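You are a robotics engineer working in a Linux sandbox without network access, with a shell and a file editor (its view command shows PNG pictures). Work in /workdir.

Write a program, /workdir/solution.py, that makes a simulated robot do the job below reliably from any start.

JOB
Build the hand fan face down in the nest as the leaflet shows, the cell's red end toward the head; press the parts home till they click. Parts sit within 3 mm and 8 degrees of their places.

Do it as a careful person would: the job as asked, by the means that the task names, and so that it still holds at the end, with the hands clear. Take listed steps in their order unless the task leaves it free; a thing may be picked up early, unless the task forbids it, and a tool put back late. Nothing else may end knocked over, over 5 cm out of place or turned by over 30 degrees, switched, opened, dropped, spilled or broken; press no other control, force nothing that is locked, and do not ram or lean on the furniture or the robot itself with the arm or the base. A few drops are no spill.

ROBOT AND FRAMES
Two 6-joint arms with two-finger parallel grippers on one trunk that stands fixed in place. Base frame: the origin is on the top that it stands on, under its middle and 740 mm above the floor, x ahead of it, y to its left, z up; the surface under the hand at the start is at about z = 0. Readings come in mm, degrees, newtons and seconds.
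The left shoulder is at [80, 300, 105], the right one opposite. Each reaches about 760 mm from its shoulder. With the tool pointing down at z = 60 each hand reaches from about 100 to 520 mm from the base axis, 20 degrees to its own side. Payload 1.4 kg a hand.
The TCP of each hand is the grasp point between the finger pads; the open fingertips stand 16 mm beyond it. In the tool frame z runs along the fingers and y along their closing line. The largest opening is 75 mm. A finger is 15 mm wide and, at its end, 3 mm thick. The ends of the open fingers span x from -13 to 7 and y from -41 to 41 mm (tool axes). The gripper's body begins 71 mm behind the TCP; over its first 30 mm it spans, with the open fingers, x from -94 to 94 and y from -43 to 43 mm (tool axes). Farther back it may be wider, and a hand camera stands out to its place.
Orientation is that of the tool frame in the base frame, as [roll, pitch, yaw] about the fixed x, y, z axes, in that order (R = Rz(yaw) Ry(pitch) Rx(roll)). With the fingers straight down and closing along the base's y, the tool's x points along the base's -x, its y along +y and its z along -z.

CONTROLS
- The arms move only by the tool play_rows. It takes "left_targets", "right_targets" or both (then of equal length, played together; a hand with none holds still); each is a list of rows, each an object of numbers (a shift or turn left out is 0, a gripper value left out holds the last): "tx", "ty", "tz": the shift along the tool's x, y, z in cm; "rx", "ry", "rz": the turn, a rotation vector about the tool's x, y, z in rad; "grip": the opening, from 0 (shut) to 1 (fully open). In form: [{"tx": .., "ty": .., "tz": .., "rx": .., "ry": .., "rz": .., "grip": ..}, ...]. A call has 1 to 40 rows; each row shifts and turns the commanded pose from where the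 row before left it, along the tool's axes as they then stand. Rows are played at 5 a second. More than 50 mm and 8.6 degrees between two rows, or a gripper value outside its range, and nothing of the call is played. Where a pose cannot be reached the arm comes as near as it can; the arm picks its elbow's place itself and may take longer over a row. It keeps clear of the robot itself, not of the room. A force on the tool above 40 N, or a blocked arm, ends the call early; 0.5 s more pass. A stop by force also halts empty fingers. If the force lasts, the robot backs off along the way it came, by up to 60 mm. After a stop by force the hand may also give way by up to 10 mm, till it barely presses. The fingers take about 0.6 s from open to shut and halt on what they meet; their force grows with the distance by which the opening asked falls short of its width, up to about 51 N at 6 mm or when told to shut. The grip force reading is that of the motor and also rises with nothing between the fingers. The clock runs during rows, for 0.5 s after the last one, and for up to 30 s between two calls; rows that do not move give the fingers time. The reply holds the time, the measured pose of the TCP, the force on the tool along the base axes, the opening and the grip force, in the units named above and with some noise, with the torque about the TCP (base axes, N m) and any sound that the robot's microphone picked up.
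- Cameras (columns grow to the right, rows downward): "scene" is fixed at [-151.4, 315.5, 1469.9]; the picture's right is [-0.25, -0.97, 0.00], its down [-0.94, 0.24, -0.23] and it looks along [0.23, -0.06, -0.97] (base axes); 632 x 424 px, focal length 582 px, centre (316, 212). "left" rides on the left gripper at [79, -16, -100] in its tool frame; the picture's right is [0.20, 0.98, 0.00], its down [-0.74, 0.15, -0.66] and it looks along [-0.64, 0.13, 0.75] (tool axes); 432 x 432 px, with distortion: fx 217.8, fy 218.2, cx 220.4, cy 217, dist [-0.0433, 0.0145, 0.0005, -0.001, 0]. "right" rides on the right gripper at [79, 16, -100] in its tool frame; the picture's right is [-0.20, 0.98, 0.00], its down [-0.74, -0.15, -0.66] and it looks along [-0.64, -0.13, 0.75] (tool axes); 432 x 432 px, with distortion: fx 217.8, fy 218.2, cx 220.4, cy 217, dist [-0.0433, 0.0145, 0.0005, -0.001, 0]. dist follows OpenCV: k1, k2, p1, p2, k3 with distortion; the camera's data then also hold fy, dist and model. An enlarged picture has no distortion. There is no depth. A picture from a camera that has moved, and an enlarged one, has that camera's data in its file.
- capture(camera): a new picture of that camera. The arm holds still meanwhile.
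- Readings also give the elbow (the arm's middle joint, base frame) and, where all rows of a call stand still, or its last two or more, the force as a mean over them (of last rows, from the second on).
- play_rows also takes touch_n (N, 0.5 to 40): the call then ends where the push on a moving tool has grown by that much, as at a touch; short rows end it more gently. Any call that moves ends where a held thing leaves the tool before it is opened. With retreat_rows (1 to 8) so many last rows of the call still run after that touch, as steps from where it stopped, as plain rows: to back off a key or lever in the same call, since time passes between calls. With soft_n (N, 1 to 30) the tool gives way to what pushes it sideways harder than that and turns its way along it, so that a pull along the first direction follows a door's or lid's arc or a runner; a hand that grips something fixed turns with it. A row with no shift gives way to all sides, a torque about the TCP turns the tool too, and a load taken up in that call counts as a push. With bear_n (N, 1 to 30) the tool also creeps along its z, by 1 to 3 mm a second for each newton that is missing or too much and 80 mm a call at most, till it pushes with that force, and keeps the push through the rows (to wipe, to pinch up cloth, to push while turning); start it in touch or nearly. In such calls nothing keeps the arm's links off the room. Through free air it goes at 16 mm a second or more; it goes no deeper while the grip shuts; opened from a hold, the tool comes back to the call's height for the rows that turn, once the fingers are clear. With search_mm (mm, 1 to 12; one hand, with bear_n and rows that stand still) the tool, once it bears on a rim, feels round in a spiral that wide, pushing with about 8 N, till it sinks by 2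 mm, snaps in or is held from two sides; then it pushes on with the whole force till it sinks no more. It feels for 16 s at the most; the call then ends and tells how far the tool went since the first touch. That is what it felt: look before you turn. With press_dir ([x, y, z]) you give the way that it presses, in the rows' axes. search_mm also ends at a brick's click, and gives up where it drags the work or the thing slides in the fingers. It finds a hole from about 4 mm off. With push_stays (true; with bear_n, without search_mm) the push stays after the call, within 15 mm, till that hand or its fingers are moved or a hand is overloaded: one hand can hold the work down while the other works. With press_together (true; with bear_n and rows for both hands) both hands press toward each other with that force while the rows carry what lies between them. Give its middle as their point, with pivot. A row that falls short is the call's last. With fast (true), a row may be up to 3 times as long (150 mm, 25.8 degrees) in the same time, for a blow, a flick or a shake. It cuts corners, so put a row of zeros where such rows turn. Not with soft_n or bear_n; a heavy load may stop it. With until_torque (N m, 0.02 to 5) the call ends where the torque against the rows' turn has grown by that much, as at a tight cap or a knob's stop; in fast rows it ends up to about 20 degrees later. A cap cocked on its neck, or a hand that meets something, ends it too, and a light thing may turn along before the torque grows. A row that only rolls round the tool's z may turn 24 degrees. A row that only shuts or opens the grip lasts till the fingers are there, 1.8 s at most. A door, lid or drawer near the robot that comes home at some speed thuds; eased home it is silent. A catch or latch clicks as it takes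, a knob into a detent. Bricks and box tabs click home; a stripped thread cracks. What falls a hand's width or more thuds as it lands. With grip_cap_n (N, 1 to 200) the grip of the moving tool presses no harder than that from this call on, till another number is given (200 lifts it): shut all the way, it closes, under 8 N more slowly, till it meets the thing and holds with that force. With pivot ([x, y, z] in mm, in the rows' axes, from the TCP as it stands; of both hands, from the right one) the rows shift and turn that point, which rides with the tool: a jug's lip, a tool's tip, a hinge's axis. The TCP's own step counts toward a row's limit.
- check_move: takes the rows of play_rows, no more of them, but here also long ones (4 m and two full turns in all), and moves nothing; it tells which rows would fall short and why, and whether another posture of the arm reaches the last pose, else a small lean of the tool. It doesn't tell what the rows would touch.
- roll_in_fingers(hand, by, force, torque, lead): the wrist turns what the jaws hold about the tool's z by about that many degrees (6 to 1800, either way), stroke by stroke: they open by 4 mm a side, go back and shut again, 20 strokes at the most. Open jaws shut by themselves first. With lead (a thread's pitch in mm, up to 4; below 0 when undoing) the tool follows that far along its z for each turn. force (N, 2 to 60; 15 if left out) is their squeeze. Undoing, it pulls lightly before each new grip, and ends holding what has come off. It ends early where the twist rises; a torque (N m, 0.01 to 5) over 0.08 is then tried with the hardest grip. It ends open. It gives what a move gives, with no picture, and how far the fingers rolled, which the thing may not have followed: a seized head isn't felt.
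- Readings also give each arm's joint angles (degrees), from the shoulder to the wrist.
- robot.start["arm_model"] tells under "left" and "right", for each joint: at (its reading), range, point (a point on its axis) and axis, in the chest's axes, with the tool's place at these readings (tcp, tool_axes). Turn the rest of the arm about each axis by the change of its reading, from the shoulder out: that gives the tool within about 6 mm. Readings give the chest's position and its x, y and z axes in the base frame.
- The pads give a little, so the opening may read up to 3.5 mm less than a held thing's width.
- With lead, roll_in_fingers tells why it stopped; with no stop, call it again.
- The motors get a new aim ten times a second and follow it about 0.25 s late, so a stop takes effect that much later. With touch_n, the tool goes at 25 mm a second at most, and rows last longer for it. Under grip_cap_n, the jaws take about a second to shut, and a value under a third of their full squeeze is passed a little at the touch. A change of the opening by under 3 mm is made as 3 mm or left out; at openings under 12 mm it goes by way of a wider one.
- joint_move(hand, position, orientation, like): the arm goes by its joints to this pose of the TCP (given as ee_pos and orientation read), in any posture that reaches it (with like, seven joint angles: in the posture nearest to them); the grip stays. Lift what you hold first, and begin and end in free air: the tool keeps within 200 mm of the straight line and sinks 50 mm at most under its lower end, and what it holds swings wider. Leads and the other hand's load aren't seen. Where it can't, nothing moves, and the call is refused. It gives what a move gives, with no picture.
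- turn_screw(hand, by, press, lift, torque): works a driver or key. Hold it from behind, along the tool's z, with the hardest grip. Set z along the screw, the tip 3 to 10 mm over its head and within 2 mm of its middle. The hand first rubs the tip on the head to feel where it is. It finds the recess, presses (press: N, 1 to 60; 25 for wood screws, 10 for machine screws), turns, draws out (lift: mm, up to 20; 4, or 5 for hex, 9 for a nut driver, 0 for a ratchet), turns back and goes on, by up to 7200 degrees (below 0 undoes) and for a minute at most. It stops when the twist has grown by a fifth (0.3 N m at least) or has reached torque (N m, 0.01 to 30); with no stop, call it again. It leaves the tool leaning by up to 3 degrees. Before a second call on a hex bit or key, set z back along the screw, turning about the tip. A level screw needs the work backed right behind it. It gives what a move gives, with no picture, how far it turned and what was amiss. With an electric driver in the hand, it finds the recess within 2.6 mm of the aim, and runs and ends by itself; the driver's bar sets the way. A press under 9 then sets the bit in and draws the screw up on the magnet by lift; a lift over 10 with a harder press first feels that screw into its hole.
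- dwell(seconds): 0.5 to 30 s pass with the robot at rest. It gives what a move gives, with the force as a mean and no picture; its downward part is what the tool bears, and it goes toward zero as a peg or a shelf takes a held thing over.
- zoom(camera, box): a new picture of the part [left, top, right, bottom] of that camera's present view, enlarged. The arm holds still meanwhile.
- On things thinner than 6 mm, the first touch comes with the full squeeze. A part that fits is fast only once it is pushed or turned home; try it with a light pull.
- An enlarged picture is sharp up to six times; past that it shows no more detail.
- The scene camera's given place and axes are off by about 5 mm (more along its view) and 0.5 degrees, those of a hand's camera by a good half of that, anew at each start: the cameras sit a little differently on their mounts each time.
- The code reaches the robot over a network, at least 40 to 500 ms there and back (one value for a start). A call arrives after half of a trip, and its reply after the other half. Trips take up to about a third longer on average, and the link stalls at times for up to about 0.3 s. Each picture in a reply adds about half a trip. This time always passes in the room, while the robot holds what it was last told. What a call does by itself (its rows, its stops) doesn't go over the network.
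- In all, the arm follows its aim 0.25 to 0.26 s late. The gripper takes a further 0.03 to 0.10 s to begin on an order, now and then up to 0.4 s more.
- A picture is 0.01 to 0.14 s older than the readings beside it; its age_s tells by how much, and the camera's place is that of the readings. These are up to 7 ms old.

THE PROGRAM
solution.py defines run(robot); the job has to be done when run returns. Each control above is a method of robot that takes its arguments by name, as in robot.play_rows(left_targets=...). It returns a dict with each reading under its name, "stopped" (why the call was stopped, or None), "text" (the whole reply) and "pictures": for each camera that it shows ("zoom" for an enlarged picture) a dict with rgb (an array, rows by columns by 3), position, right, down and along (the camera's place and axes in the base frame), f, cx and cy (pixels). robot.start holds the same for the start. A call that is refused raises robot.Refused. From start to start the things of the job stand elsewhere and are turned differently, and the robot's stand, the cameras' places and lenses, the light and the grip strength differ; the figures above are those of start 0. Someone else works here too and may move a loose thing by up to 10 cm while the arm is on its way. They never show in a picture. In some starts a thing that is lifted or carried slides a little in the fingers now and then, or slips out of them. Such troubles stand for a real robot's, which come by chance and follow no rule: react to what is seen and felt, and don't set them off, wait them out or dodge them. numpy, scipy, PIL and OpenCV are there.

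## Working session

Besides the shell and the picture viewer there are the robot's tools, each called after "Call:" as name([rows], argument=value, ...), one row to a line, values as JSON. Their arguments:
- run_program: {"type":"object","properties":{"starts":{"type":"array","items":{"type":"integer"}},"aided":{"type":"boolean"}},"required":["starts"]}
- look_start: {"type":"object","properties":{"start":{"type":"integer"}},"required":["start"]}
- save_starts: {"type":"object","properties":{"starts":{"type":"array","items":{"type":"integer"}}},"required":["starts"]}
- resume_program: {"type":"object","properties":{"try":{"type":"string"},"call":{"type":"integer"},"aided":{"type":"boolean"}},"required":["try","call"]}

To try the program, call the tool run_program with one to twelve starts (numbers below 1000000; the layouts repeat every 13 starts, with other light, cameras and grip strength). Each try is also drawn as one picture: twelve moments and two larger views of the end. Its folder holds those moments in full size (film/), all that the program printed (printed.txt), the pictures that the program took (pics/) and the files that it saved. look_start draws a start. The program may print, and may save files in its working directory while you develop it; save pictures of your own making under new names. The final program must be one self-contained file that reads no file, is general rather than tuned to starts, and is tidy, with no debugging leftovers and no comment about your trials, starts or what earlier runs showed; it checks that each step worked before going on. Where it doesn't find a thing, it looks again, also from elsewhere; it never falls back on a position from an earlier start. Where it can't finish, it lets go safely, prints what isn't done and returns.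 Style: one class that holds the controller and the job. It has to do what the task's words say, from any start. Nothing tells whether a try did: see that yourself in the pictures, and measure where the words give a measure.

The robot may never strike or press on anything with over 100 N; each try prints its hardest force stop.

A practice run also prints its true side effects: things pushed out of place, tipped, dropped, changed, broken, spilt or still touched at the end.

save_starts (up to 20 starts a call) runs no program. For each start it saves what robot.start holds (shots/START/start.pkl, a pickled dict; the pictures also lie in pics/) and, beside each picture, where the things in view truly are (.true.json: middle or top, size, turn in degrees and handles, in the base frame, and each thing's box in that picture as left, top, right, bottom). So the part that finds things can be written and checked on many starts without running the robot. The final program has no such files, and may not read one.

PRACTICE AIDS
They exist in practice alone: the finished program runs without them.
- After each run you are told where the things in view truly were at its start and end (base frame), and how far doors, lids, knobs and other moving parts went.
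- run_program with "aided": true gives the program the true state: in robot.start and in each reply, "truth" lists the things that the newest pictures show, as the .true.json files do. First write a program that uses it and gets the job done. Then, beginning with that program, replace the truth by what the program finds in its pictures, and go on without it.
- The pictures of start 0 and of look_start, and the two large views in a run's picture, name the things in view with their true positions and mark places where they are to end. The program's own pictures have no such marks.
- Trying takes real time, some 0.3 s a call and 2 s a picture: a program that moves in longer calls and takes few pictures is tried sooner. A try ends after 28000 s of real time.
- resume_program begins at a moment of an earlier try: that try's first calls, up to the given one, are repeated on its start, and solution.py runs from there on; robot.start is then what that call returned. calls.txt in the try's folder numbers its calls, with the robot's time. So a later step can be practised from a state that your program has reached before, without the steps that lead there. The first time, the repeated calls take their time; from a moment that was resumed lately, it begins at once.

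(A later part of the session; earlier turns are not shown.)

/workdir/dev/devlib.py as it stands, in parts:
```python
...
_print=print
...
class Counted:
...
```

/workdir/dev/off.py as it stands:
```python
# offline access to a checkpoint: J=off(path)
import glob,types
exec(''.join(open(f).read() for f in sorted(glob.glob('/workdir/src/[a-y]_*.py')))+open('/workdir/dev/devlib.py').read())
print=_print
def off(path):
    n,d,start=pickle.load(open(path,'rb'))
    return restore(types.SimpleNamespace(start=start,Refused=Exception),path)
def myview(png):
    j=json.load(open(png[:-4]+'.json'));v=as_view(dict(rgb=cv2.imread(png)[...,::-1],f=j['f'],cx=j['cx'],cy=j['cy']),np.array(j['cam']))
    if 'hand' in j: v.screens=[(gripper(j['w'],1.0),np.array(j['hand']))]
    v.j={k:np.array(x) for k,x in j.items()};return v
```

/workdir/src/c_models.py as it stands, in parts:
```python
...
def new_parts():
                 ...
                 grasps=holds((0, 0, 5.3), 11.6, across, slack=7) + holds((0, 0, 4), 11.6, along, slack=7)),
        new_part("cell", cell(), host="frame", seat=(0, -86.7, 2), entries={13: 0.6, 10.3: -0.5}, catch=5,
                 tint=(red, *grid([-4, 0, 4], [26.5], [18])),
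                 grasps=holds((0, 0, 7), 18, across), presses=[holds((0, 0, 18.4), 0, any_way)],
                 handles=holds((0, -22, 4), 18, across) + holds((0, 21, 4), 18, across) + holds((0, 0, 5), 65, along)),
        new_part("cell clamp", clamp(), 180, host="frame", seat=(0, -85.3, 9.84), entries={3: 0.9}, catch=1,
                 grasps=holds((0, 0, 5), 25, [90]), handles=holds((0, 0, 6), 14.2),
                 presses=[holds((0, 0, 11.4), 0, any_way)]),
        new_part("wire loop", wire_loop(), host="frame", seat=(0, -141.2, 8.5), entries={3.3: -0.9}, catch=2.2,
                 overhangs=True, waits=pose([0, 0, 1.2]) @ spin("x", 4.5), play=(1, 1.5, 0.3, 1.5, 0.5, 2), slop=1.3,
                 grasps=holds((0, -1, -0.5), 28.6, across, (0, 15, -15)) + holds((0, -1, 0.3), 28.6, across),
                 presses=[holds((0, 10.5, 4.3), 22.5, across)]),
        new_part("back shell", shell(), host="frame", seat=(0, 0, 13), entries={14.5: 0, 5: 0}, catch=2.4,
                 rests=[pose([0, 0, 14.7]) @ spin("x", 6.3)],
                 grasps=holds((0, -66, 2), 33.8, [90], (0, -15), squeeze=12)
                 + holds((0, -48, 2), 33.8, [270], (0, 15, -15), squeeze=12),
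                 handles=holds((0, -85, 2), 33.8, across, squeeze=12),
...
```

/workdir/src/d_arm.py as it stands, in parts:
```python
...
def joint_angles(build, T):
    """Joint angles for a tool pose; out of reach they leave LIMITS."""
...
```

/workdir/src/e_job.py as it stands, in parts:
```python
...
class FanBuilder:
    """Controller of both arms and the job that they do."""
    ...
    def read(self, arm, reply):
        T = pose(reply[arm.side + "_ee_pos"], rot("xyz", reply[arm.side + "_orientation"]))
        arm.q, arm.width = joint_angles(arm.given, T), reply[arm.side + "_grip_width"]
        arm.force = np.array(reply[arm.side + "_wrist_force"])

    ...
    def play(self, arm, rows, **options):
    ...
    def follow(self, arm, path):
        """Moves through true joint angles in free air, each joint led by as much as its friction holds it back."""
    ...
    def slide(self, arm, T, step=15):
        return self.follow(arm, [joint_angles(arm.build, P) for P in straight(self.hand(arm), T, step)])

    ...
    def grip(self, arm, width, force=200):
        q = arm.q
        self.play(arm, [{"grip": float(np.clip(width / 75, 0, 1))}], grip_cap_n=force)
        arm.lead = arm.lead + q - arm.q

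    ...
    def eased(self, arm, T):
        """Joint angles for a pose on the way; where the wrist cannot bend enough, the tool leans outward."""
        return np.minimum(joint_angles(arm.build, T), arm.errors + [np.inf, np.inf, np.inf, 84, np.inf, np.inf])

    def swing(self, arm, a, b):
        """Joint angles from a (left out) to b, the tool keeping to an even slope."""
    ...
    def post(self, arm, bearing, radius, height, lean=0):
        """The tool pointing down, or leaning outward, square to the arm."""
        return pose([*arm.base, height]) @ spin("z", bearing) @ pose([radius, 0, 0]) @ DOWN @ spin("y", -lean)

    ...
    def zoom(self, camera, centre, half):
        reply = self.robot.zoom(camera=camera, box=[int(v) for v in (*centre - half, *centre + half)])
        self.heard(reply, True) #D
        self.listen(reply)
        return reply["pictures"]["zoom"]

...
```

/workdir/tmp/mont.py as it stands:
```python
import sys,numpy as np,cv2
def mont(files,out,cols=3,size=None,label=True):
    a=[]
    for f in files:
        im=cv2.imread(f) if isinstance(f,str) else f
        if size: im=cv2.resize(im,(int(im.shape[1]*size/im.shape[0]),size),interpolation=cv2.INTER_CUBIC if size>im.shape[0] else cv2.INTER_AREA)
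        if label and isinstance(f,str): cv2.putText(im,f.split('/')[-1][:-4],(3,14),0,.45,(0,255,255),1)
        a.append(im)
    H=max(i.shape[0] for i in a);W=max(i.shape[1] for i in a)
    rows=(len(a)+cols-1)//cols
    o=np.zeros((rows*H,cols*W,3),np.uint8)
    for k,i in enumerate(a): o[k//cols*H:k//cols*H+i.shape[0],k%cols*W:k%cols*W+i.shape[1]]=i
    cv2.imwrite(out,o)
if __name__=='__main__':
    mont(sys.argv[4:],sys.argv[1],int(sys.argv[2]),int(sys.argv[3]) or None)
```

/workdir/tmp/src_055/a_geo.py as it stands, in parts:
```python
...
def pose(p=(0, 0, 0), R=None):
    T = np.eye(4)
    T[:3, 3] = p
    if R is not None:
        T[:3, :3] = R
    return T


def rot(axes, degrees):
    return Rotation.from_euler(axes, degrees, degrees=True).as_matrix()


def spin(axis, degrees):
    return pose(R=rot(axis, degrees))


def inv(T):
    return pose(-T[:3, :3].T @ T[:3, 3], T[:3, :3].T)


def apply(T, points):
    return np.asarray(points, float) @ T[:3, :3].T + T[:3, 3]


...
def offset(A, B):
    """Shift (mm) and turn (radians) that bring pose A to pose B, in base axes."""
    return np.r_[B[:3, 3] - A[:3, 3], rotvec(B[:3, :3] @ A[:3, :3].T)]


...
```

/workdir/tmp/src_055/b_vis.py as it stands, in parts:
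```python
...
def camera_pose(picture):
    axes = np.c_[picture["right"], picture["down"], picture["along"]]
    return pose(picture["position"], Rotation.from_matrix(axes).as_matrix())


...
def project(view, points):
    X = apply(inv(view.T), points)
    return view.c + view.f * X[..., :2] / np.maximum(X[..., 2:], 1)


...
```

View /workdir/tmp/m.png

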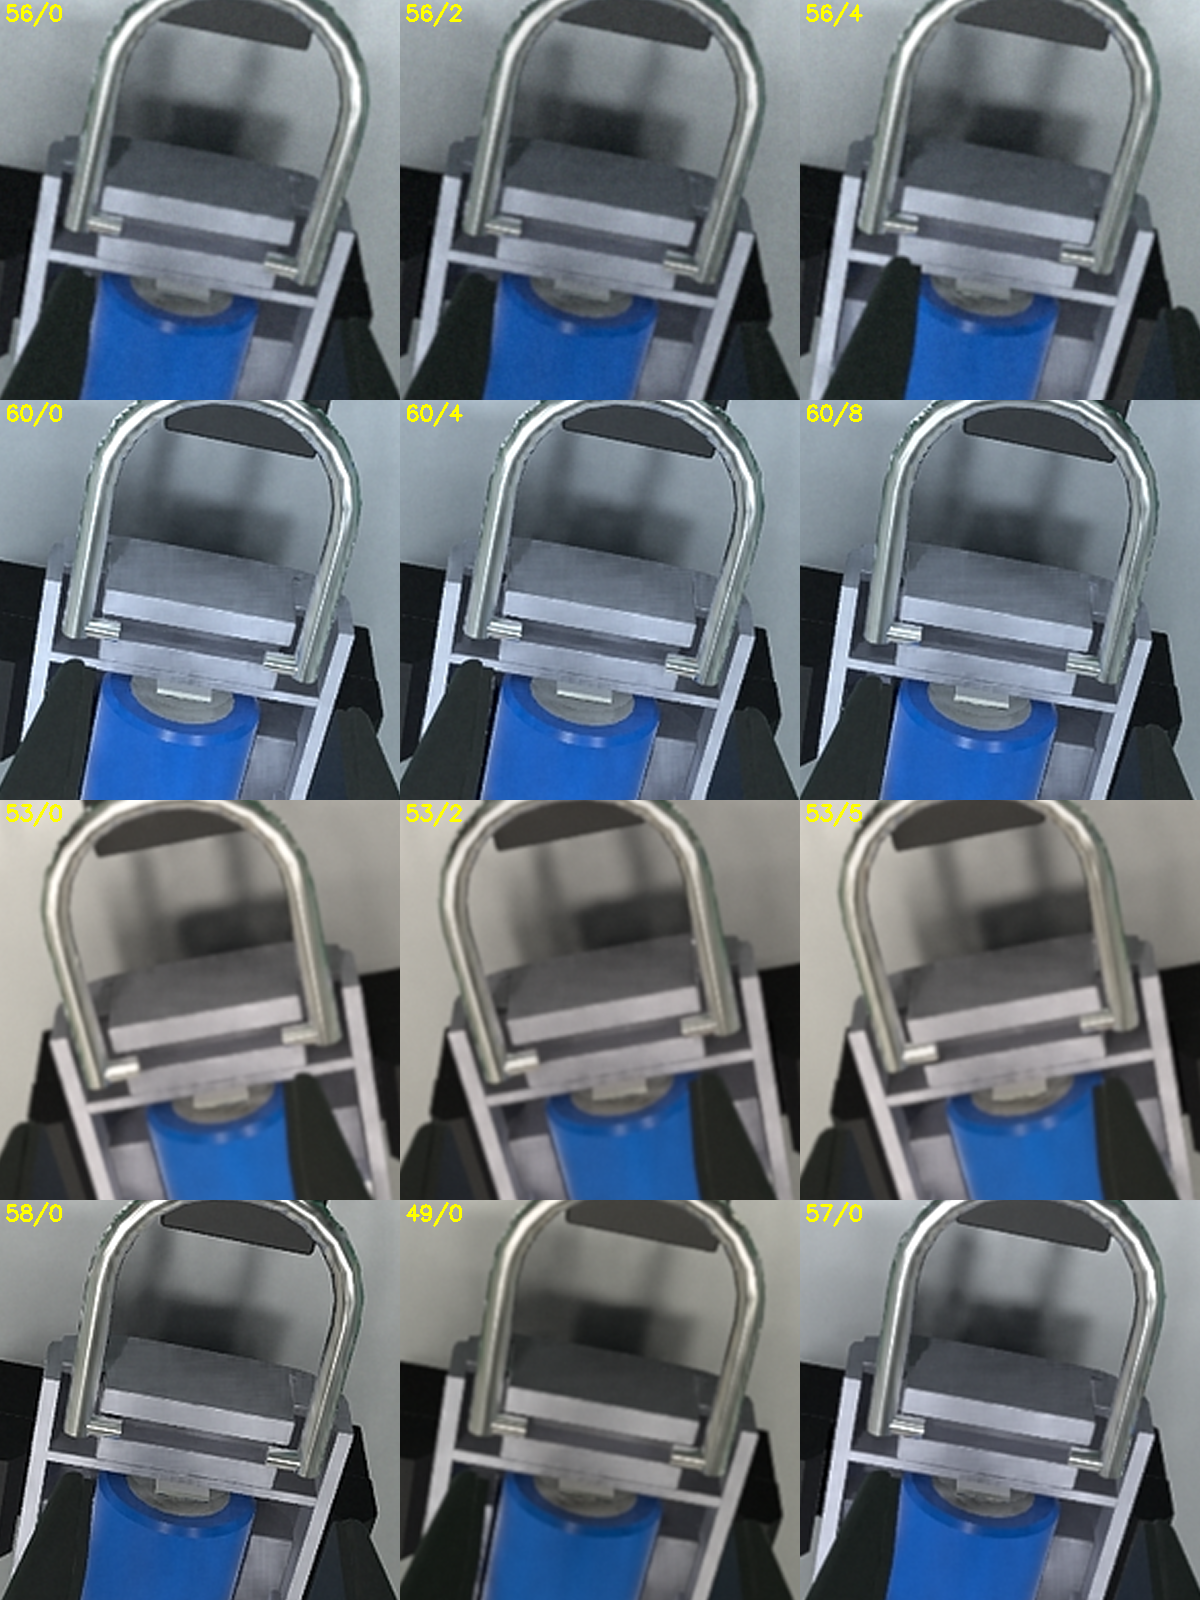

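```bash
cd /workdir && sed -i 's/entries={3.3: -0.9}/entries={3.3: -1.3}/' src/c_models.py && awk '/plan driver board/{f=1} /built driver board/{f=0} f' runs/055_start51/log.txt | grep -E "plan|lowered|placed|  push|snap|TROUBLE|in hand|visual|start|grip|sight" | sed -E 's/ +/ /g' | cut -c1-150; for d in runs/055_start*; do echo "$(basename $d) $(awk '/plan driver board/{f=1} /built driver board/{f=0} f' $d/log.txt | grep -E "lowered|placed" | sed -E 's/ +/ /g; s/\] .*/]/' | tr '\n' ' ' | cut -c1-220)"; done
```

```text
plan driver board left direct 0.85 0
 sight [-0.12 0.54 -0.01 0.09 0.54 0.17] 0.62 r 147.49 free z 0.18
 grip 10.9 11.6 off [ 0.65 0.08 -0.14] [ 0.65 0.18 -0.04]
 in hand [ 1.29 0.07 0.07 -0. -0.58 0.26] 0.64 69.39 0.61 62.39 
 in hand [-0.01 0.02 -0. 0. -0.08 -0.04] 0.57 58.0 0.59 60.2 
 in hand [-0. 0.04 -0.01 0.01 -0.03 -0.03] 0.57 57.3 0.57 57.98 
 start [1.66 0.31 8. ] dipped [ 0.3 -0.37 4.29]
 start [ 0.39 -0.25 4.78] dipped [-0.09 -0.65 2.83]
 lowered [ 0.32 -0.67 2.78] [-0.8 0. 5. ]
 visual gap [1.76 1.04 2.97] encoder [1.04 1.13 2.64] yaw -0.2 0.57
 in hand [-0. -0.02 0.01 0. -0.04 -0.01] 0.56 54.78 0.58 57.94 
 start [0.58 0.35 8.13] dipped [ 0. -0.59 4.52]
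 start [ 0.72 -0.25 4.7 ] dipped [-0.22 -0.25 3.44]
 lowered [-0.35 0.08 3.14] [-1.8 1.6 5.1]
 visual gap [0.51 1.62 3.86] encoder [0.38 1.72 3.3 ] yaw -0.2 0.55
 in hand [-0. -0.01 0.01 0.01 -0.01 -0.02] 0.56 56.02 0.59 59.83 
 start [0.46 0.6 8.29] dipped [-0.07 -0.57 4.58]
 start [ 0.22 -0.33 4.87] dipped [-0.19 -0.05 4.15]
 lowered [ 0.78 -0.14 3.92] [-0.7 0.4 6.8]
 visual gap [-0.06 0.79 4.45] encoder [1.29 1.47 3.92] yaw -0.3 0.57
 in hand [-0. 0. 0.01 -0. 0. -0.02] 0.6 62.19 0.61 63.74 
 start [0.57 0.63 8.34] dipped [-0.03 0.31 5.62]
 start [ 0.36 -0.11 4.93] dipped [0.71 0.16 4.83]
 lowered [0.06 0. 4.41] [-1.1 0.1 5.9]
 visual gap [1.3 1.43 5.25] encoder [0.45 1. 4.41] yaw -0.4 0.61
 in hand [-0.01 -0.01 0.01 0.01 0.02 -0.02] 0.6 62.03 0.62 65.25 
 start [0.33 0.09 7.98] dipped [ 0.32 -0.12 5.97]
 start [ 0.37 -0.21 5.83] dipped [ 0.62 -0.3 5.62]
 lowered [ 0.06 -0.04 5.09] [-0.5 -0.8 9.7]
 visual gap [0.4 0.56 5.22] encoder [0.19 0.79 5.23] yaw -0.6 0.58
 in hand [-0.01 0. 0. 0. -0.06 -0.01] 0.61 63.84 0.61 64.86 
 start [0.55 0.52 8.24] dipped [-0.05 0.1 5.64]
 start [ 0.32 -0.01 5.46] dipped [-0.22 -0.41 4.33]
 lowered [-0.09 -0.35 4.03] [-1. 0.8 6.3]
 visual gap [ 0.41 -0.68 3.76] encoder [0.3 0.67 3.93] yaw -0.3 0.58
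 in hand [ 0. -0.07 0.02 0.03 -0. 0.08] 0.61 64.03 0.61 64.9 
plan driver board left direct 0.89 0
 sight [ 0.19 0.98 -0.2 0.18 -0.44 -0.25] 0.51 r 260.52 free z -0.73
 grip 10.9 11.6 off [-0.13 0.38 -0.34] [-0.33 0.56 0.36]
 in hand [-0.64 -0.28 0.11 -0.09 0.21 -0.31] 0.48 39.51 0.49 40.74 
 in hand [-0.05 0.03 -0.02 0.01 0. -0.09] 0.48 39.8 0.55 49.93 
 in hand [-0.21 -0.06 -0.12 -0.02 0.37 -0.27] 0.55 49.27 0.52 48.35 
 start [0.61 0.71 8.86] dipped [0.12 0.03 5.43]
 start [0.12 0.03 5.43] dipped [-0.13 -1.69 1.52]
 lowered [-0.13 -1.69 1.52] [-0.5 -0.3 5.1]
 visual gap [-1.33 0.3 2.15] encoder [-1.41 0.15 1.49] yaw -0.2 0.51
 placed [ 0.26 -0.1 -0.11 1.09 0.88 -2.17] 0.56 89.97 0.56 93.32 
 #549 heard: snap
 push 14 [ 0.56 0.52 -0.96] [ 0.5 -0.8 18. ]
055_start49  lowered [ 0.44 -1.28 1.04]  placed [ 0.29 -0.01 0.07 -0.01 -1.29 2.44] 
055_start50  lowered [ 0.03 -0.24 1.47]  placed [ 0.35 -0.17 0.23 0.22 0.37 2.03] 
055_start51  lowered [ 0.32 -0.67 2.78]  lowered [-0.35 0.08 3.14]  lowered [ 0.78 -0.14 3.92]  lowered [0.06 0. 4.41]  lowered [ 0.06 -0.04 5.09]  lowered [-0.09 -0.35 4.03]  lowered [-0.13 -1.69 1.52]  placed [ 0.26 -0.1 -0.11 1.0
055_start52 
055_start53  lowered [ 0.65 -1.51 1.64]  placed [-0.23 -0.17 0.71 0.17 0.18 -0.55] 
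055_start54  lowered [ 0.21 -1.14 1.53]  placed [-0.16 -0.16 0.06 1.31 -1.53 -0.07] 
055_start55  lowered [ 0.78 -1.4 0.65]  placed [-0.14 -0.22 0.03 0.66 0.29 -0.55] 
055_start56  lowered [ 0.48 -1.3 1.35]  placed [ 0.15 -0.14 0.21 0.86 0.34 0.91] 
055_start57  lowered [-0.02 -1.25 0.87]  placed [-0.23 -0.12 0.05 0.96 -1.54 0.24] 
055_start58  lowered [-0.27 -1.2 1.31]  placed [ 0.08 -0.1 0.06 1.28 -0.13 0.36] 
055_start59  lowered [-0.6 -1.6 1.12]  placed [ 0.05 -0.06 -0.11 1.48 -1.31 -0.11] 
055_start60  lowered [ 0.21 -1.04 1.29]  placed [ 0.35 -0.18 0.2 1.31 0.49 0.77] 
```

```bash
cd /workdir && F=($(ls runs/055_start51/ov/*lowered_driver*)); python3 tmp/mont.py tmp/m.png 2 750 ${F[0]} ${F[3]} ${F[4]} ${F[6]}
```

```text
(no output)
```

View /workdir/tmp/m.png

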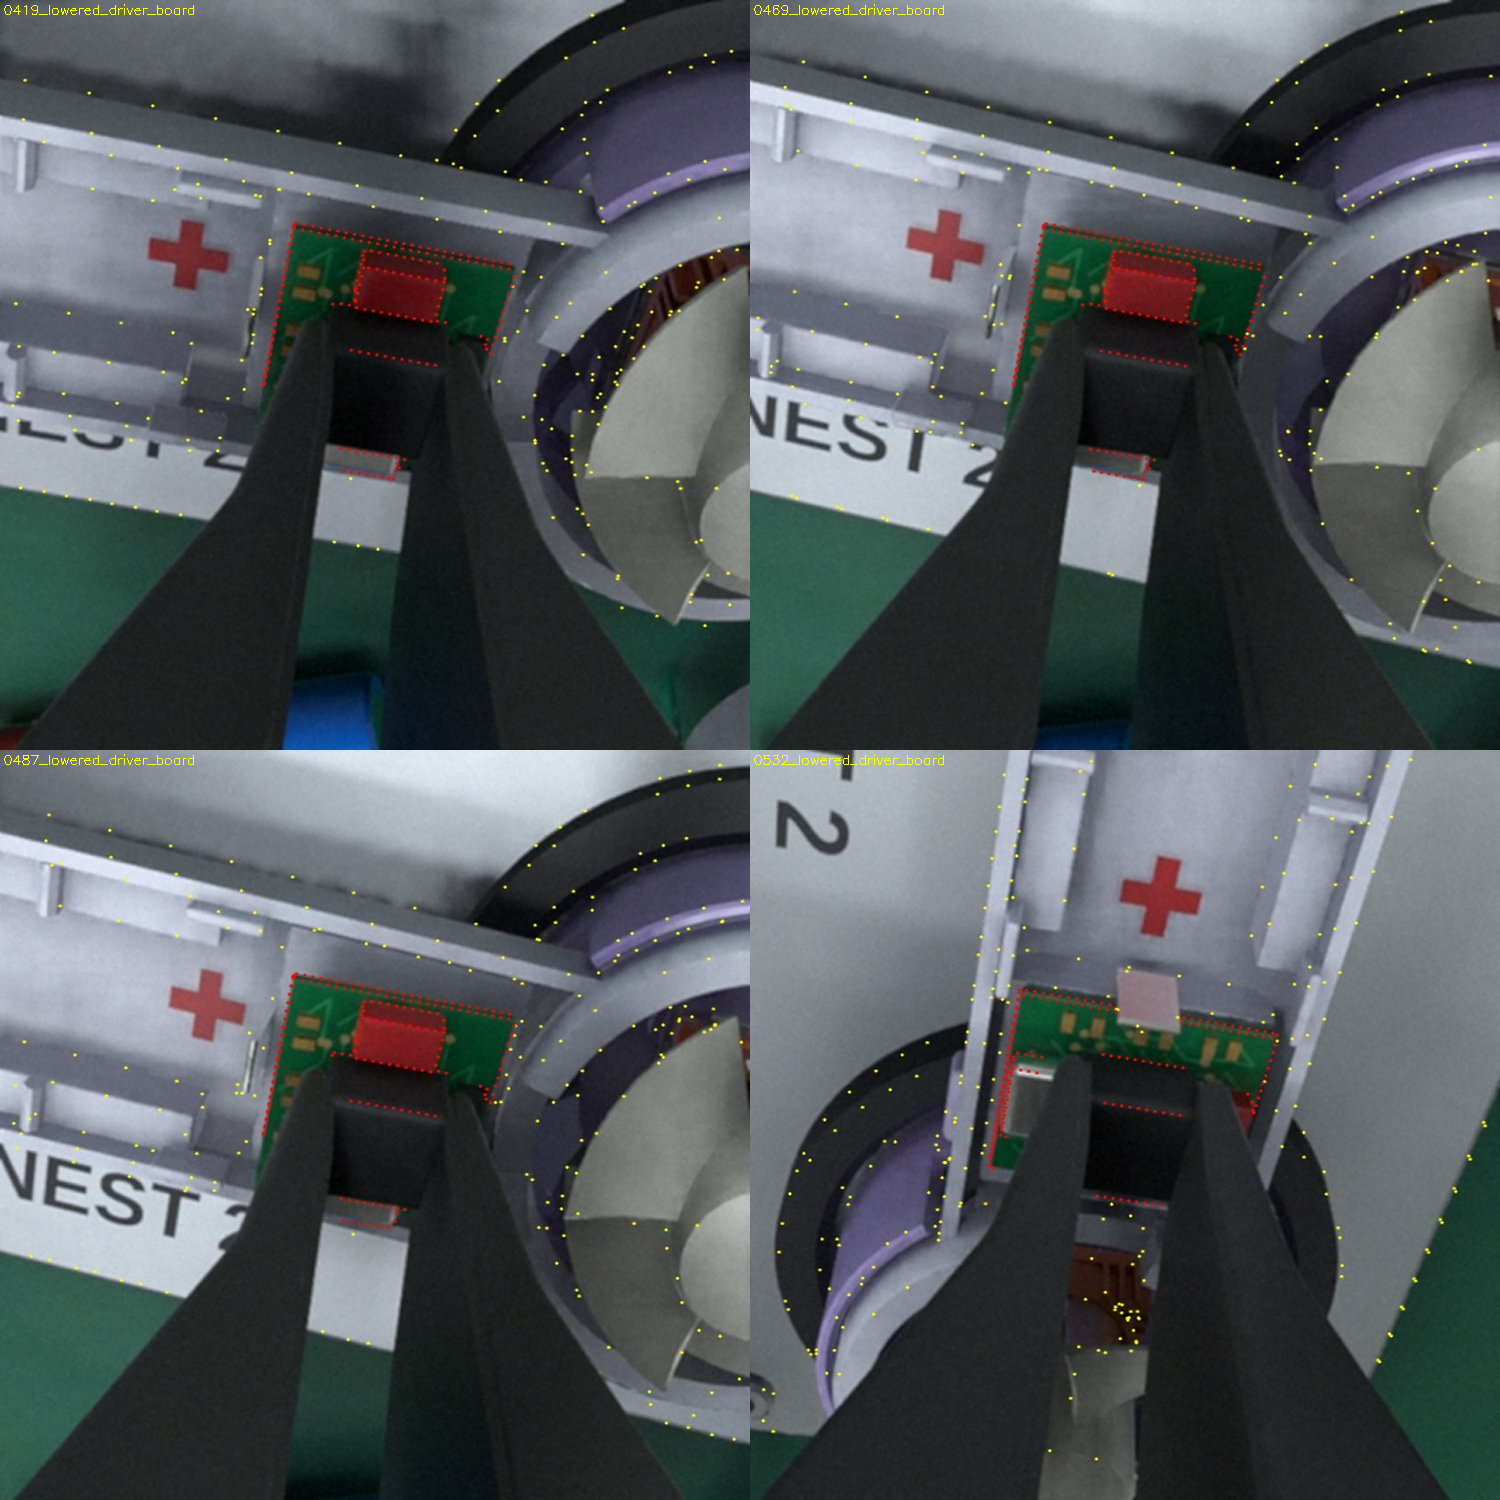

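```bash
cd /workdir && cat > tmp/bz.py <<'E'
exec(open('/workdir/dev/off.py').read())
F=sorted(glob.glob('runs/055_start51/my/*lowered_driver*.png'))
J=off(glob.glob('runs/055_start51/cp_*built_frame.pk')[0]);p=J.things['driver board']
print(J.built['frame'],J.built['front housing'])
for f in F:
    v=myview(f);S,P=v.j['seat'],v.j['part'];print(f[-32:],'part in seat',offset(np.eye(4),inv(S)@P)*[1,1,1,57,57,57],'cam in seat',apply(inv(S),v.T[:3,3]))
v=myview(F[0]);S=v.j['seat'];im=cv2.resize(v.rgb[...,::-1],None,fx=3,fy=3,interpolation=cv2.INTER_CUBIC)
for h,c in((0,(0,255,255)),(4.4,(255,0,255))):
    uv=(project(v,apply(S,np.array([(-13,-11,1+h),(13,-11,1+h),(13,11,1+h),(-13,11,1+h)])))+.5)*3-.5;cv2.polylines(im,[np.int32(uv)],True,c,1)
cv2.imwrite('tmp/m.png',im[200:1000,100:1100])
E
python3 tmp/bz.py; awk '/plan driver board/{f=1} /built driver board/{f=0} f' runs/055_start51/log.txt | grep -E "  nest|  work" | head -8
```

```text
[[ 1. -0.  0.  0.]
 [ 0.  1.  0.  0.]
 [ 0.  0.  1. 23.]
 [ 0.  0.  0.  1.]] [[ 1.  -0.   0.   0. ]
 [ 0.   1.   0.   0. ]
 [ 0.   0.   1.   8.8]
 [ 0.   0.   0.   1. ]]
my/0419_lowered_driver_board.png part in seat [ 1.08  1.2   2.59 -0.72  0.11  0.07] cam in seat [-76.38 -12.78 123.65]
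my/0437_lowered_driver_board.png part in seat [ 0.56  1.93  3.16 -2.99  2.28 -0.17] cam in seat [-72.2   -6.82 127.59]
my/0452_lowered_driver_board.png part in seat [ 1.64  1.84  3.62 -5.05  4.27 -0.27] cam in seat [-66.71  -2.19 130.78]
my/0469_lowered_driver_board.png part in seat [ 0.92  1.59  4.16 -7.18  5.31 -0.22] cam in seat [-65.12   2.24 132.61]
my/0487_lowered_driver_board.png part in seat [ 0.95  1.66  4.94 -9.11  7.54 -0.52] cam in seat [-60.08   7.16 135.74]
my/0503_lowered_driver_board.png part in seat [  0.93   1.47   3.6  -11.35   8.47  -0.2 ] cam in seat [-57.82  11.64 135.17]
my/0532_lowered_driver_board.png part in seat [-0.14 -1.4   1.5  -1.07  0.52 -0.11] cam in seat [ 17.22 -82.13 122.13]
  nest [ 0.13 -0.06 -0.42 -0.08 -0.04 -0.1 ] 0.55
  work [-0.05  0.01 -0.03  0.   -0.01 -0.03] 0.52
  nest [ 0.74 -0.55 -0.03 -0.11 -0.05 -0.19] 0.55
  work [-0.09  0.01 -0.03  0.   -0.   -0.05] 0.51
  nest [ 0.75  0.11 -0.37 -0.08 -0.04 -0.02] 0.49
  work [-0.01  0.04 -0.03  0.   -0.01  0.05] 0.44
  nest [ 0.72  0.29  0.01 -0.09 -0.01  0.06] 0.57
  work [ 0.06  0.02 -0.02  0.   -0.01  0.  ] 0.53
```

View /workdir/tmp/m.png

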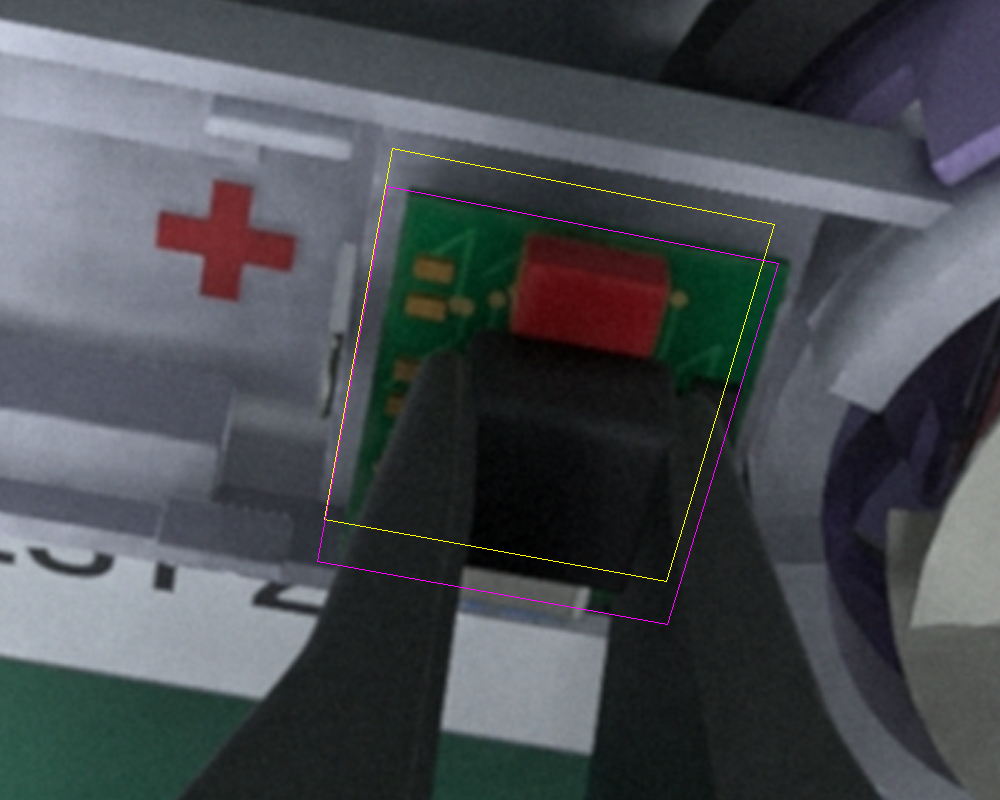

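```bash
cd /workdir && awk '/plan driver board/{f=1} /built driver board/{f=0} f' runs/055_start51/log.txt | sed -E 's/ +/ /g' | cut -c1-120 | sed -n '10,62p'
```

```text
 in hand [ 1.29 0.07 0.07 -0. -0.58 0.26] 0.64 69.39 0.61 62.39 
== checkpoint 402 over driver board t 831 cpu 79
 in hand [-0.01 0.02 -0. 0. -0.08 -0.04] 0.57 58.0 0.59 60.2 
 nest [ 0.13 -0.06 -0.42 -0.08 -0.04 -0.1 ] 0.55
 work [-0.05 0.01 -0.03 0. -0.01 -0.03] 0.52
 in hand [-0. 0.04 -0.01 0.01 -0.03 -0.03] 0.57 57.3 0.57 57.98 
 nest [ 0.74 -0.55 -0.03 -0.11 -0.05 -0.19] 0.55
 work [-0.09 0.01 -0.03 0. -0. -0.05] 0.51
 settle [-1.06 -1.03 1.17] [-0.34 0.14 0.45 0. ]
 settle [ 1.15 -1.89 0.93] [-0.31 -0.38 0.26 0. ]
 settle [ 0.13 -0.22 1.07] [-0.26 0. 0. 0. ]
 settle [-0.09 -0.41 0.88] [-0.23 0. 0.12 0. ]
 settle [ 0.15 0.4 -0.79] [ 0.21 -0. -0.13 0. ]
 settle [-0.41 -0.11 -0.49] [0. 0. 0.1 0. ]
 settle [ 0.18 0.7 -0.59] [ 0.17 0. -0.21 0. ]
 settle [-0.64 -0.53 -0.02] [-0. 0. 0.25 0. ]
 start [1.66 0.31 8. ] dipped [ 0.3 -0.37 4.29]
 settle [ 0.11 -0.12 0.71] [-0.17 0. 0. 0. ]
 settle [-0.02 -0.03 0.22] [-0. 0. 0. 0.]
 start [ 0.39 -0.25 4.78] dipped [-0.09 -0.65 2.83]
 settle [-0.15 -0.09 -2.23] [ 0.51 -0.12 0. 0. ]
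 settle [-0.2 0.28 -2.15] [ 0.51 -0. -0. 0. ]
 slid [ 0.32 -0.67 2.78]
 lowered [ 0.32 -0.67 2.78] [-0.8 0. 5. ]
 nest [ 0.75 0.11 -0.37 -0.08 -0.04 -0.02] 0.49
 work [-0.01 0.04 -0.03 0. -0.01 0.05] 0.44
 visual gap [1.76 1.04 2.97] encoder [1.04 1.13 2.64] yaw -0.2 0.57
 in hand [-0. -0.02 0.01 0. -0.04 -0.01] 0.56 54.78 0.58 57.94 
 nest [ 0.72 0.29 0.01 -0.09 -0.01 0.06] 0.57
 work [ 0.06 0.02 -0.02 0. -0.01 0. ] 0.53
 settle [-0.97 1.43 -2.3 ] [ 0.61 0.23 -0.18 -0. ]
 settle [ 1.66 -0.95 0.63] [-0.21 -0.38 -0. -0. ]
 settle [0.74 0.71 0.27] [-0. -0. -0.32 -0. ]
 settle [-0.3 -0.26 0.17] [-0. 0. 0.12 -0. ]
 settle [0.21 0.37 0.47] [-0. 0. -0.14 -0. ]
 settle [-1.18 -0.93 -0.03] [-0. 0.1 0.45 -0. ]
 settle [0.15 0.18 0.36] [-0. 0. -0. -0.]
 start [0.58 0.35 8.13] dipped [ 0. -0.59 4.52]
 settle [ 0.33 -0.41 0.48] [-0. -0.08 0. -0. ]
 settle [-0.41 0. 0.49] [-0. 0.1 0. -0. ]
 settle [ 0.67 -0.7 0.17] [-0. -0.19 0. -0. ]
 settle [-1.04 0.66 0.41] [-0. 0.29 0. -0. ]
 settle [-0.01 0.3 0.29] [-0. 0. -0. -0.]
 start [ 0.72 -0.25 4.7 ] dipped [-0.22 -0.25 3.44]
 settle [-0.55 -0.22 -2.84] [ 0.64 -0.09 0.16 -0. ]
 settle [-0.65 0.42 -2.59] [ 0.63 0. 0. -0. ]
 slid [-0.35 0.08 3.14]
 lowered [-0.35 0.08 3.14] [-1.8 1.6 5.1]
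 nest [ 0.79 0.42 -0.59 -0.06 -0.01 0.03] 0.52
 work [ 0.02 0.02 -0.04 0. -0.01 0.01] 0.49
 visual gap [0.51 1.62 3.86] encoder [0.38 1.72 3.3 ] yaw -0.2 0.55
 in hand [-0. -0.01 0.01 0.01 -0.01 -0.02] 0.56 56.02 0.59 59.83 
 nest [ 0.26 -0.34 -0.03 -0.09 -0. 0.01] 0.57
```

```bash
cd /workdir && cat > tmp/body.py <<'E'
def run(robot):
    J=FanBuilder(Counted(robot));A=J.arms[0]
    J.slide(A,J.post(A,0,200,130),30);J.grip(A,12)
    for roll in (0,45,90,-90):
        J.follow(A,J.swing(A,A.q,joint_angles(A.given,J.post(A,-30,270,110)@spin('z',roll))))
        J.slide(A,J.post(A,-30,270,95)@spin('z',roll),5);q0=A.q.copy();out=[]
        for k in range(2):
            r=robot.zoom(camera='left',box=[100,100,200,200]);pic=r['pictures']['zoom']
            qp=joint_angles(A.given,camera_pose(pic)@inv(A.given_mount))
            if 'left_ee_pos' in r: J.read(A,r);out.append(('zoomreply',A.q-q0))
            out.append(('pic',qp-q0))
            J.play(A,[{}]);out.append(('still',A.q-q0))
        _print(roll,q0.round(),*['\n  %s %s'%o for o in out])
    _print(list(r),pic.keys(),{k:v for k,v in pic.items() if k!='rgb'},A.given_mount.round(3))
E
./mk tmp/body.py; grep -n "def camera_pose" -A8 src/*.py
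```

```text
built
src/b_vis.py:65:def camera_pose(picture):
src/b_vis.py-66-    axes = np.c_[picture["right"], picture["down"], picture["along"]]
src/b_vis.py-67-    return pose(picture["position"], Rotation.from_matrix(axes).as_matrix())
src/b_vis.py-68-
src/b_vis.py-69-
src/b_vis.py-70-def as_view(picture, T):
src/b_vis.py-71-    """A picture without distortion, taken from the camera pose T."""
src/b_vis.py-72-    rgb = picture["rgb"]
src/b_vis.py-73-    return SimpleNamespace(T=T, rgb=rgb, f=picture["f"], c=np.array([picture["cx"], picture["cy"]]) - 0.5,
```

Call:
run_program(starts=[51])

```text
start 51: the program ran to its end; ended at 29 s after 26 calls; force stops 0; side effects: none; picture: runs/059_start51/film.png
truly, at the start (base frame, mm): front housing middle [267.0, 520.0, 13.0], turned -61.0 degrees; ceramic cooler tile middle [175.0, 423.0, 16.0], turned -71.0 degrees; round grille middle [187.0, 65.0, 6.0], turned -134.0 degrees; copper heat sink middle [430.0, 269.0, 5.0], turned -170.0 degrees; small motor middle [89.0, 179.0, 8.0], turned 52.0 degrees; small rotor middle [164.0, 248.0, 8.0], turned -164.0 degrees; bare frame middle [318.0, 348.0, 9.0], turned 164.0 degrees; banded cell middle [281.0, 75.0, 9.0], turned 115.0 degrees; cell clamp middle [397.0, 204.0, 6.0], turned 77.0 degrees; wire loop middle [206.0, 328.0, 16.0], turned -71.0 degrees; open back shell middle [391.0, 53.0, 17.0], turned 7.0 degrees; trim ring middle [286.0, -179.0, 5.0], turned 127.0 degrees; hand fan leaflet middle [581.0, 179.0, 133.0], turned -83.0 degrees; carton of trim rings middle [599.0, -345.0, 55.0], turned -88.0 degrees; carton of rotors middle [593.0, -155.0, 85.0], turned -89.0 degrees; parts pallet middle [191.0, 376.0, 8.0], turned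 -71.0 degrees
truly, at the end (base frame, mm): front housing middle [267.0, 520.0, 13.0], turned -61.0 degrees; round grille middle [187.0, 65.0, 6.0], turned -134.0 degrees; copper heat sink middle [430.0, 269.0, 5.0], turned -170.0 degrees; small motor middle [89.0, 179.0, 8.0], turned 52.0 degrees; small rotor middle [164.0, 248.0, 8.0], turned -164.0 degrees; bare frame middle [318.0, 348.0, 9.0], turned 164.0 degrees; banded cell middle [281.0, 75.0, 9.0], turned 115.0 degrees; cell clamp middle [397.0, 204.0, 6.0], turned 77.0 degrees; wire loop middle [206.0, 328.0, 16.0], turned -71.0 degrees; open back shell middle [391.0, 53.0, 17.0], turned 7.0 degrees; trim ring middle [286.0, -179.0, 5.0], turned 127.0 degrees; carton of trim rings middle [599.0, -345.0, 55.0], turned -88.0 degrees; carton of rotors middle [593.0, -155.0, 85.0], turned -89.0 degrees; parts pallet middle [191.0, 376.0, 8.0], turned -71.0 degrees; hand fan leaflet middle [581.0, 179.0, 133.0], turned -83.0 degrees; carton of drums middle [593.0, -575.0, 55.0], turned -92.0 degrees
0 [-30.   9. 101.  70.  -0.   0.] 
  pic [ 0.05  0.05 -0.04 -0.09 -0.06  0.16] 
  still [ 0.    0.    0.02 -0.02  0.    0.  ] 
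  pic [ 0.05  0.05 -0.04 -0.08 -0.06  0.17] 
  still [ 0.    0.    0.02 -0.02  0.    0.  ]
45 [-36.   7. 104.  69.  -0.  39.] 
  pic [ 0.06  0.21 -0.26 -0.04 -0.08  0.14] 
  still [0. 0. 0. 0. 0. 0.] 
  pic [ 0.06  0.21 -0.24 -0.06 -0.08  0.14] 
  still [ 0.    0.    0.02 -0.02  0.    0.  ]
90 [-39.   1. 111.  68.  -0.  81.] 
  pic [-0.03  0.4  -0.29 -0.19 -0.08  0.05] 
  still [-0.01 -0.02  0.02 -0.   -0.   -0.01] 
  pic [-0.03  0.41 -0.27 -0.2  -0.08  0.05] 
  still [-0.01 -0.01  0.04 -0.02 -0.   -0.01]
-90 [-21.   1. 111.  69.   0. -81.] 
  pic [-0.16 -0.14  0.24 -0.15  0.03 -0.08] 
  still [0. 0. 0. 0. 0. 0.] 
  pic [-0.16 -0.14  0.23 -0.14  0.03 -0.08] 
  still [-0.01 -0.02  0.04 -0.02  0.   -0.01]
['stopped', 'text', '4.22 times; it has an f, cx and cy of its own', 'pictures'] dict_keys(['position', 'right', 'down', 'along', 'f', 'cx', 'cy', 'age_s', 'rgb']) {'position': array([267.6,  86.6, 194.3]), 'right': array([-0.95,  0.32,  0.  ]), 'down': array([0.24, 0.72, 0.66]), 'along': array([ 0.21,  0.62, -0.76]), 'f': 918.7, 'cx': 518.0, 'cy': 503.3, 'age_s': 0.018} [[  0.2   -0.74  -0.64  78.41]
 [  0.98   0.15   0.13 -17.54]
 [  0.    -0.66   0.75 -99.93]
 [  0.     0.     0.     1.  ]]
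```

```bash
cd /workdir
cat > tmp/body.py <<'E'
def run(robot):
    J=FanBuilder(Counted(robot));out=[];rng=np.random.default_rng(1)
    for A in J.arms: J.slide(A,J.post(A,0,200,130),30)
    for A in J.arms:
        for k in range(9):
            T=J.post(A,rng.uniform(-30,60)*A.outward,rng.uniform(190,260),rng.uniform(110,140),rng.uniform(-10,15))@spin('xz',[rng.uniform(-15,15),-100+25*k])
            J.follow(A,J.swing(A,A.q,J.eased(A,T)));r0=robot.play_rows(**{A.side+'_targets':[{}]*2})
            pic=robot.zoom(camera=A.side,box=[100,100,200,200])['pictures']['zoom']
            out.append((A.side,pose(r0[A.side+'_ee_pos'],rot('xyz',r0[A.side+'_orientation'])),camera_pose(pic),r0[A.side+'_joint angles']))
    pickle.dump((out,robot.start,list(r0.get('pictures',{}))),open('pairs.pk','wb'))
E
./mk tmp/body.py
```

```text
built
```

Call:
run_program(starts=[51,49,38])

```text
start 51: the program ran to its end; ended at 64 s after 56 calls; force stops 0; side effects: none; picture: runs/060_start51/film.png
truly, at the start (base frame, mm): front housing middle [267.0, 520.0, 13.0], turned -61.0 degrees; ceramic cooler tile middle [175.0, 423.0, 16.0], turned -71.0 degrees; round grille middle [187.0, 65.0, 6.0], turned -134.0 degrees; copper heat sink middle [430.0, 269.0, 5.0], turned -170.0 degrees; small motor middle [89.0, 179.0, 8.0], turned 52.0 degrees; small rotor middle [164.0, 248.0, 8.0], turned -164.0 degrees; bare frame middle [318.0, 348.0, 9.0], turned 164.0 degrees; banded cell middle [281.0, 75.0, 9.0], turned 115.0 degrees; cell clamp middle [397.0, 204.0, 6.0], turned 77.0 degrees; wire loop middle [206.0, 328.0, 16.0], turned -71.0 degrees; open back shell middle [391.0, 53.0, 17.0], turned 7.0 degrees; trim ring middle [286.0, -179.0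, 5.0], turned 127.0 degrees; hand fan leaflet middle [581.0, 179.0, 133.0], turned -83.0 degrees; carton of trim rings middle [599.0, -345.0, 55.0], turned -88.0 degrees; carton of rotors middle [593.0, -155.0, 85.0], turned -89.0 degrees; parts pallet middle [191.0, 376.0, 8.0], turned -71.0 degrees
truly, at the end (base frame, mm): round grille middle [187.0, 65.0, 6.0], turned -134.0 degrees; copper heat sink middle [430.0, 269.0, 5.0], turned -170.0 degrees; small motor middle [89.0, 179.0, 8.0], turned 52.0 degrees; small rotor middle [164.0, 248.0, 8.0], turned -164.0 degrees; bare frame middle [318.0, 348.0, 9.0], turned 164.0 degrees; driver board middle [191.0, 376.0, 19.0], turned -71.0 degrees; banded cell middle [281.0, 75.0, 9.0], turned 115.0 degrees; cell clamp middle [397.0, 204.0, 6.0], turned 77.0 degrees; wire loop middle [206.0, 328.0, 16.0], turned -71.0 degrees; open back shell middle [391.0, 53.0, 17.0], turned 7.0 degrees; trim ring middle [286.0, -179.0, 5.0], turned 127.0 degrees; parts pallet middle [191.0, 376.0, 8.0], turned -71.0 degrees; carton of back shells middle [599.0, 505.0, 70.0], turned -91.0 degrees; carton of rotors middle [593.0, -155.0, 85.0], turned -89.0 degrees; carton of trim rings middle [599.0, -345.0, 55.0], turned -88.0 degrees; hand fan leaflet middle [581.0, 179.0, 133.0], turned -83.0 degrees

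start 49: the program ran to its end; ended at 64 s after 56 calls; force stops 0; side effects: none; picture: runs/060_start49/film.png
truly, at the start (base frame, mm): front housing middle [118.0, 449.0, 13.0], turned 109.0 degrees; ceramic cooler tile middle [233.0, 354.0, 16.0], turned -102.0 degrees; round grille middle [103.0, -86.0, 6.0], turned -134.0 degrees; copper heat sink middle [367.0, 259.0, 5.0], turned 162.0 degrees; small rotor middle [138.0, 228.0, 8.0], turned -99.0 degrees; bare frame middle [327.0, 497.0, 9.0], turned 142.0 degrees; driver board middle [222.0, 305.0, 19.0], turned -102.0 degrees; banded cell middle [446.0, 93.0, 9.0], turned 20.0 degrees; cell clamp middle [270.0, 64.0, 6.0], turned -24.0 degrees; wire loop middle [210.0, 257.0, 16.0], turned -102.0 degrees; open back shell middle [350.0, 8.0, 17.0], turned -13.0 degrees; trim ring middle [300.0, -186.0, 5.0], turned 157.0 degrees; parts pallet middle [222.0, 305.0, 8.0], turned -102.0 degrees; carton of trim rings middle [599.0, -345.0, 55.0], turned -88.0 degrees; hand fan leaflet middle [592.0, 180.0, 133.0], turned -87.0 degrees; carton of rotors middle [593.0, -155.0, 85.0], turned -89.0 degrees
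truly, at the end (base frame, mm): front housing middle [118.0, 449.0, 13.0], turned 109.0 degrees; ceramic cooler tile middle [233.0, 354.0, 16.0], turned -102.0 degrees; round grille middle [103.0, -86.0, 6.0], turned -134.0 degrees; copper heat sink middle [367.0, 259.0, 5.0], turned 162.0 degrees; small motor middle [346.0, 611.0, 8.0], turned -139.0 degrees; small rotor middle [138.0, 228.0, 8.0], turned -99.0 degrees; bare frame middle [327.0, 497.0, 9.0], turned 142.0 degrees; driver board middle [222.0, 305.0, 19.0], turned -102.0 degrees; banded cell middle [446.0, 93.0, 9.0], turned 20.0 degrees; cell clamp middle [270.0, 64.0, 6.0], turned -24.0 degrees; wire loop middle [210.0, 257.0, 16.0], turned -102.0 degrees; open back shell middle [350.0, 8.0, 17.0], turned -13.0 degrees; trim ring middle [300.0, -186.0, 5.0], turned 157.0 degrees; parts pallet middle [222.0, 305.0, 8.0], turned -102.0 degrees; carton of rotors middle [593.0, -155.0, 85.0], turned -89.0 degrees; carton of back shells middle [599.0, 505.0, 70.0], turned -91.0 degrees

start 38: the program ran to its end; ended at 70 s after 56 calls; force stops 0; side effects: none; picture: runs/060_start38/film.png
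truly, at the start (base frame, mm): front housing middle [267.0, 520.0, 13.0], turned -61.0 degrees; ceramic cooler tile middle [175.0, 423.0, 16.0], turned -71.0 degrees; round grille middle [187.0, 65.0, 6.0], turned -134.0 degrees; copper heat sink middle [430.0, 269.0, 5.0], turned -170.0 degrees; small motor middle [89.0, 179.0, 8.0], turned 52.0 degrees; small rotor middle [164.0, 248.0, 8.0], turned -164.0 degrees; bare frame middle [318.0, 348.0, 9.0], turned 164.0 degrees; banded cell middle [281.0, 75.0, 9.0], turned 115.0 degrees; cell clamp middle [397.0, 204.0, 6.0], turned 77.0 degrees; wire loop middle [206.0, 328.0, 16.0], turned -71.0 degrees; open back shell middle [391.0, 53.0, 17.0], turned 7.0 degrees; trim ring middle [286.0, -179.0, 5.0], turned 127.0 degrees; hand fan leaflet middle [581.0, 179.0, 133.0], turned -83.0 degrees; carton of trim rings middle [599.0, -345.0, 55.0], turned -88.0 degrees; carton of rotors middle [593.0, -155.0, 85.0], turned -89.0 degrees; parts pallet middle [191.0, 376.0, 8.0], turned -71.0 degrees
truly, at the end (base frame, mm): front housing middle [267.0, 520.0, 13.0], turned -61.0 degrees; round grille middle [187.0, 65.0, 6.0], turned -134.0 degrees; copper heat sink middle [430.0, 269.0, 5.0], turned -170.0 degrees; small motor middle [89.0, 179.0, 8.0], turned 52.0 degrees; small rotor middle [164.0, 248.0, 8.0], turned -164.0 degrees; bare frame middle [318.0, 348.0, 9.0], turned 164.0 degrees; driver board middle [191.0, 376.0, 19.0], turned -71.0 degrees; banded cell middle [281.0, 75.0, 9.0], turned 115.0 degrees; cell clamp middle [397.0, 204.0, 6.0], turned 77.0 degrees; wire loop middle [206.0, 328.0, 16.0], turned -71.0 degrees; open back shell middle [391.0, 53.0, 17.0], turned 7.0 degrees; trim ring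 middle [286.0, -179.0, 5.0], turned 127.0 degrees; parts pallet middle [191.0, 376.0, 8.0], turned -71.0 degrees; carton of back shells middle [599.0, 505.0, 70.0], turned -91.0 degrees; carton of rotors middle [593.0, -155.0, 85.0], turned -89.0 degrees; carton of trim rings middle [599.0, -345.0, 55.0], turned -88.0 degrees
```

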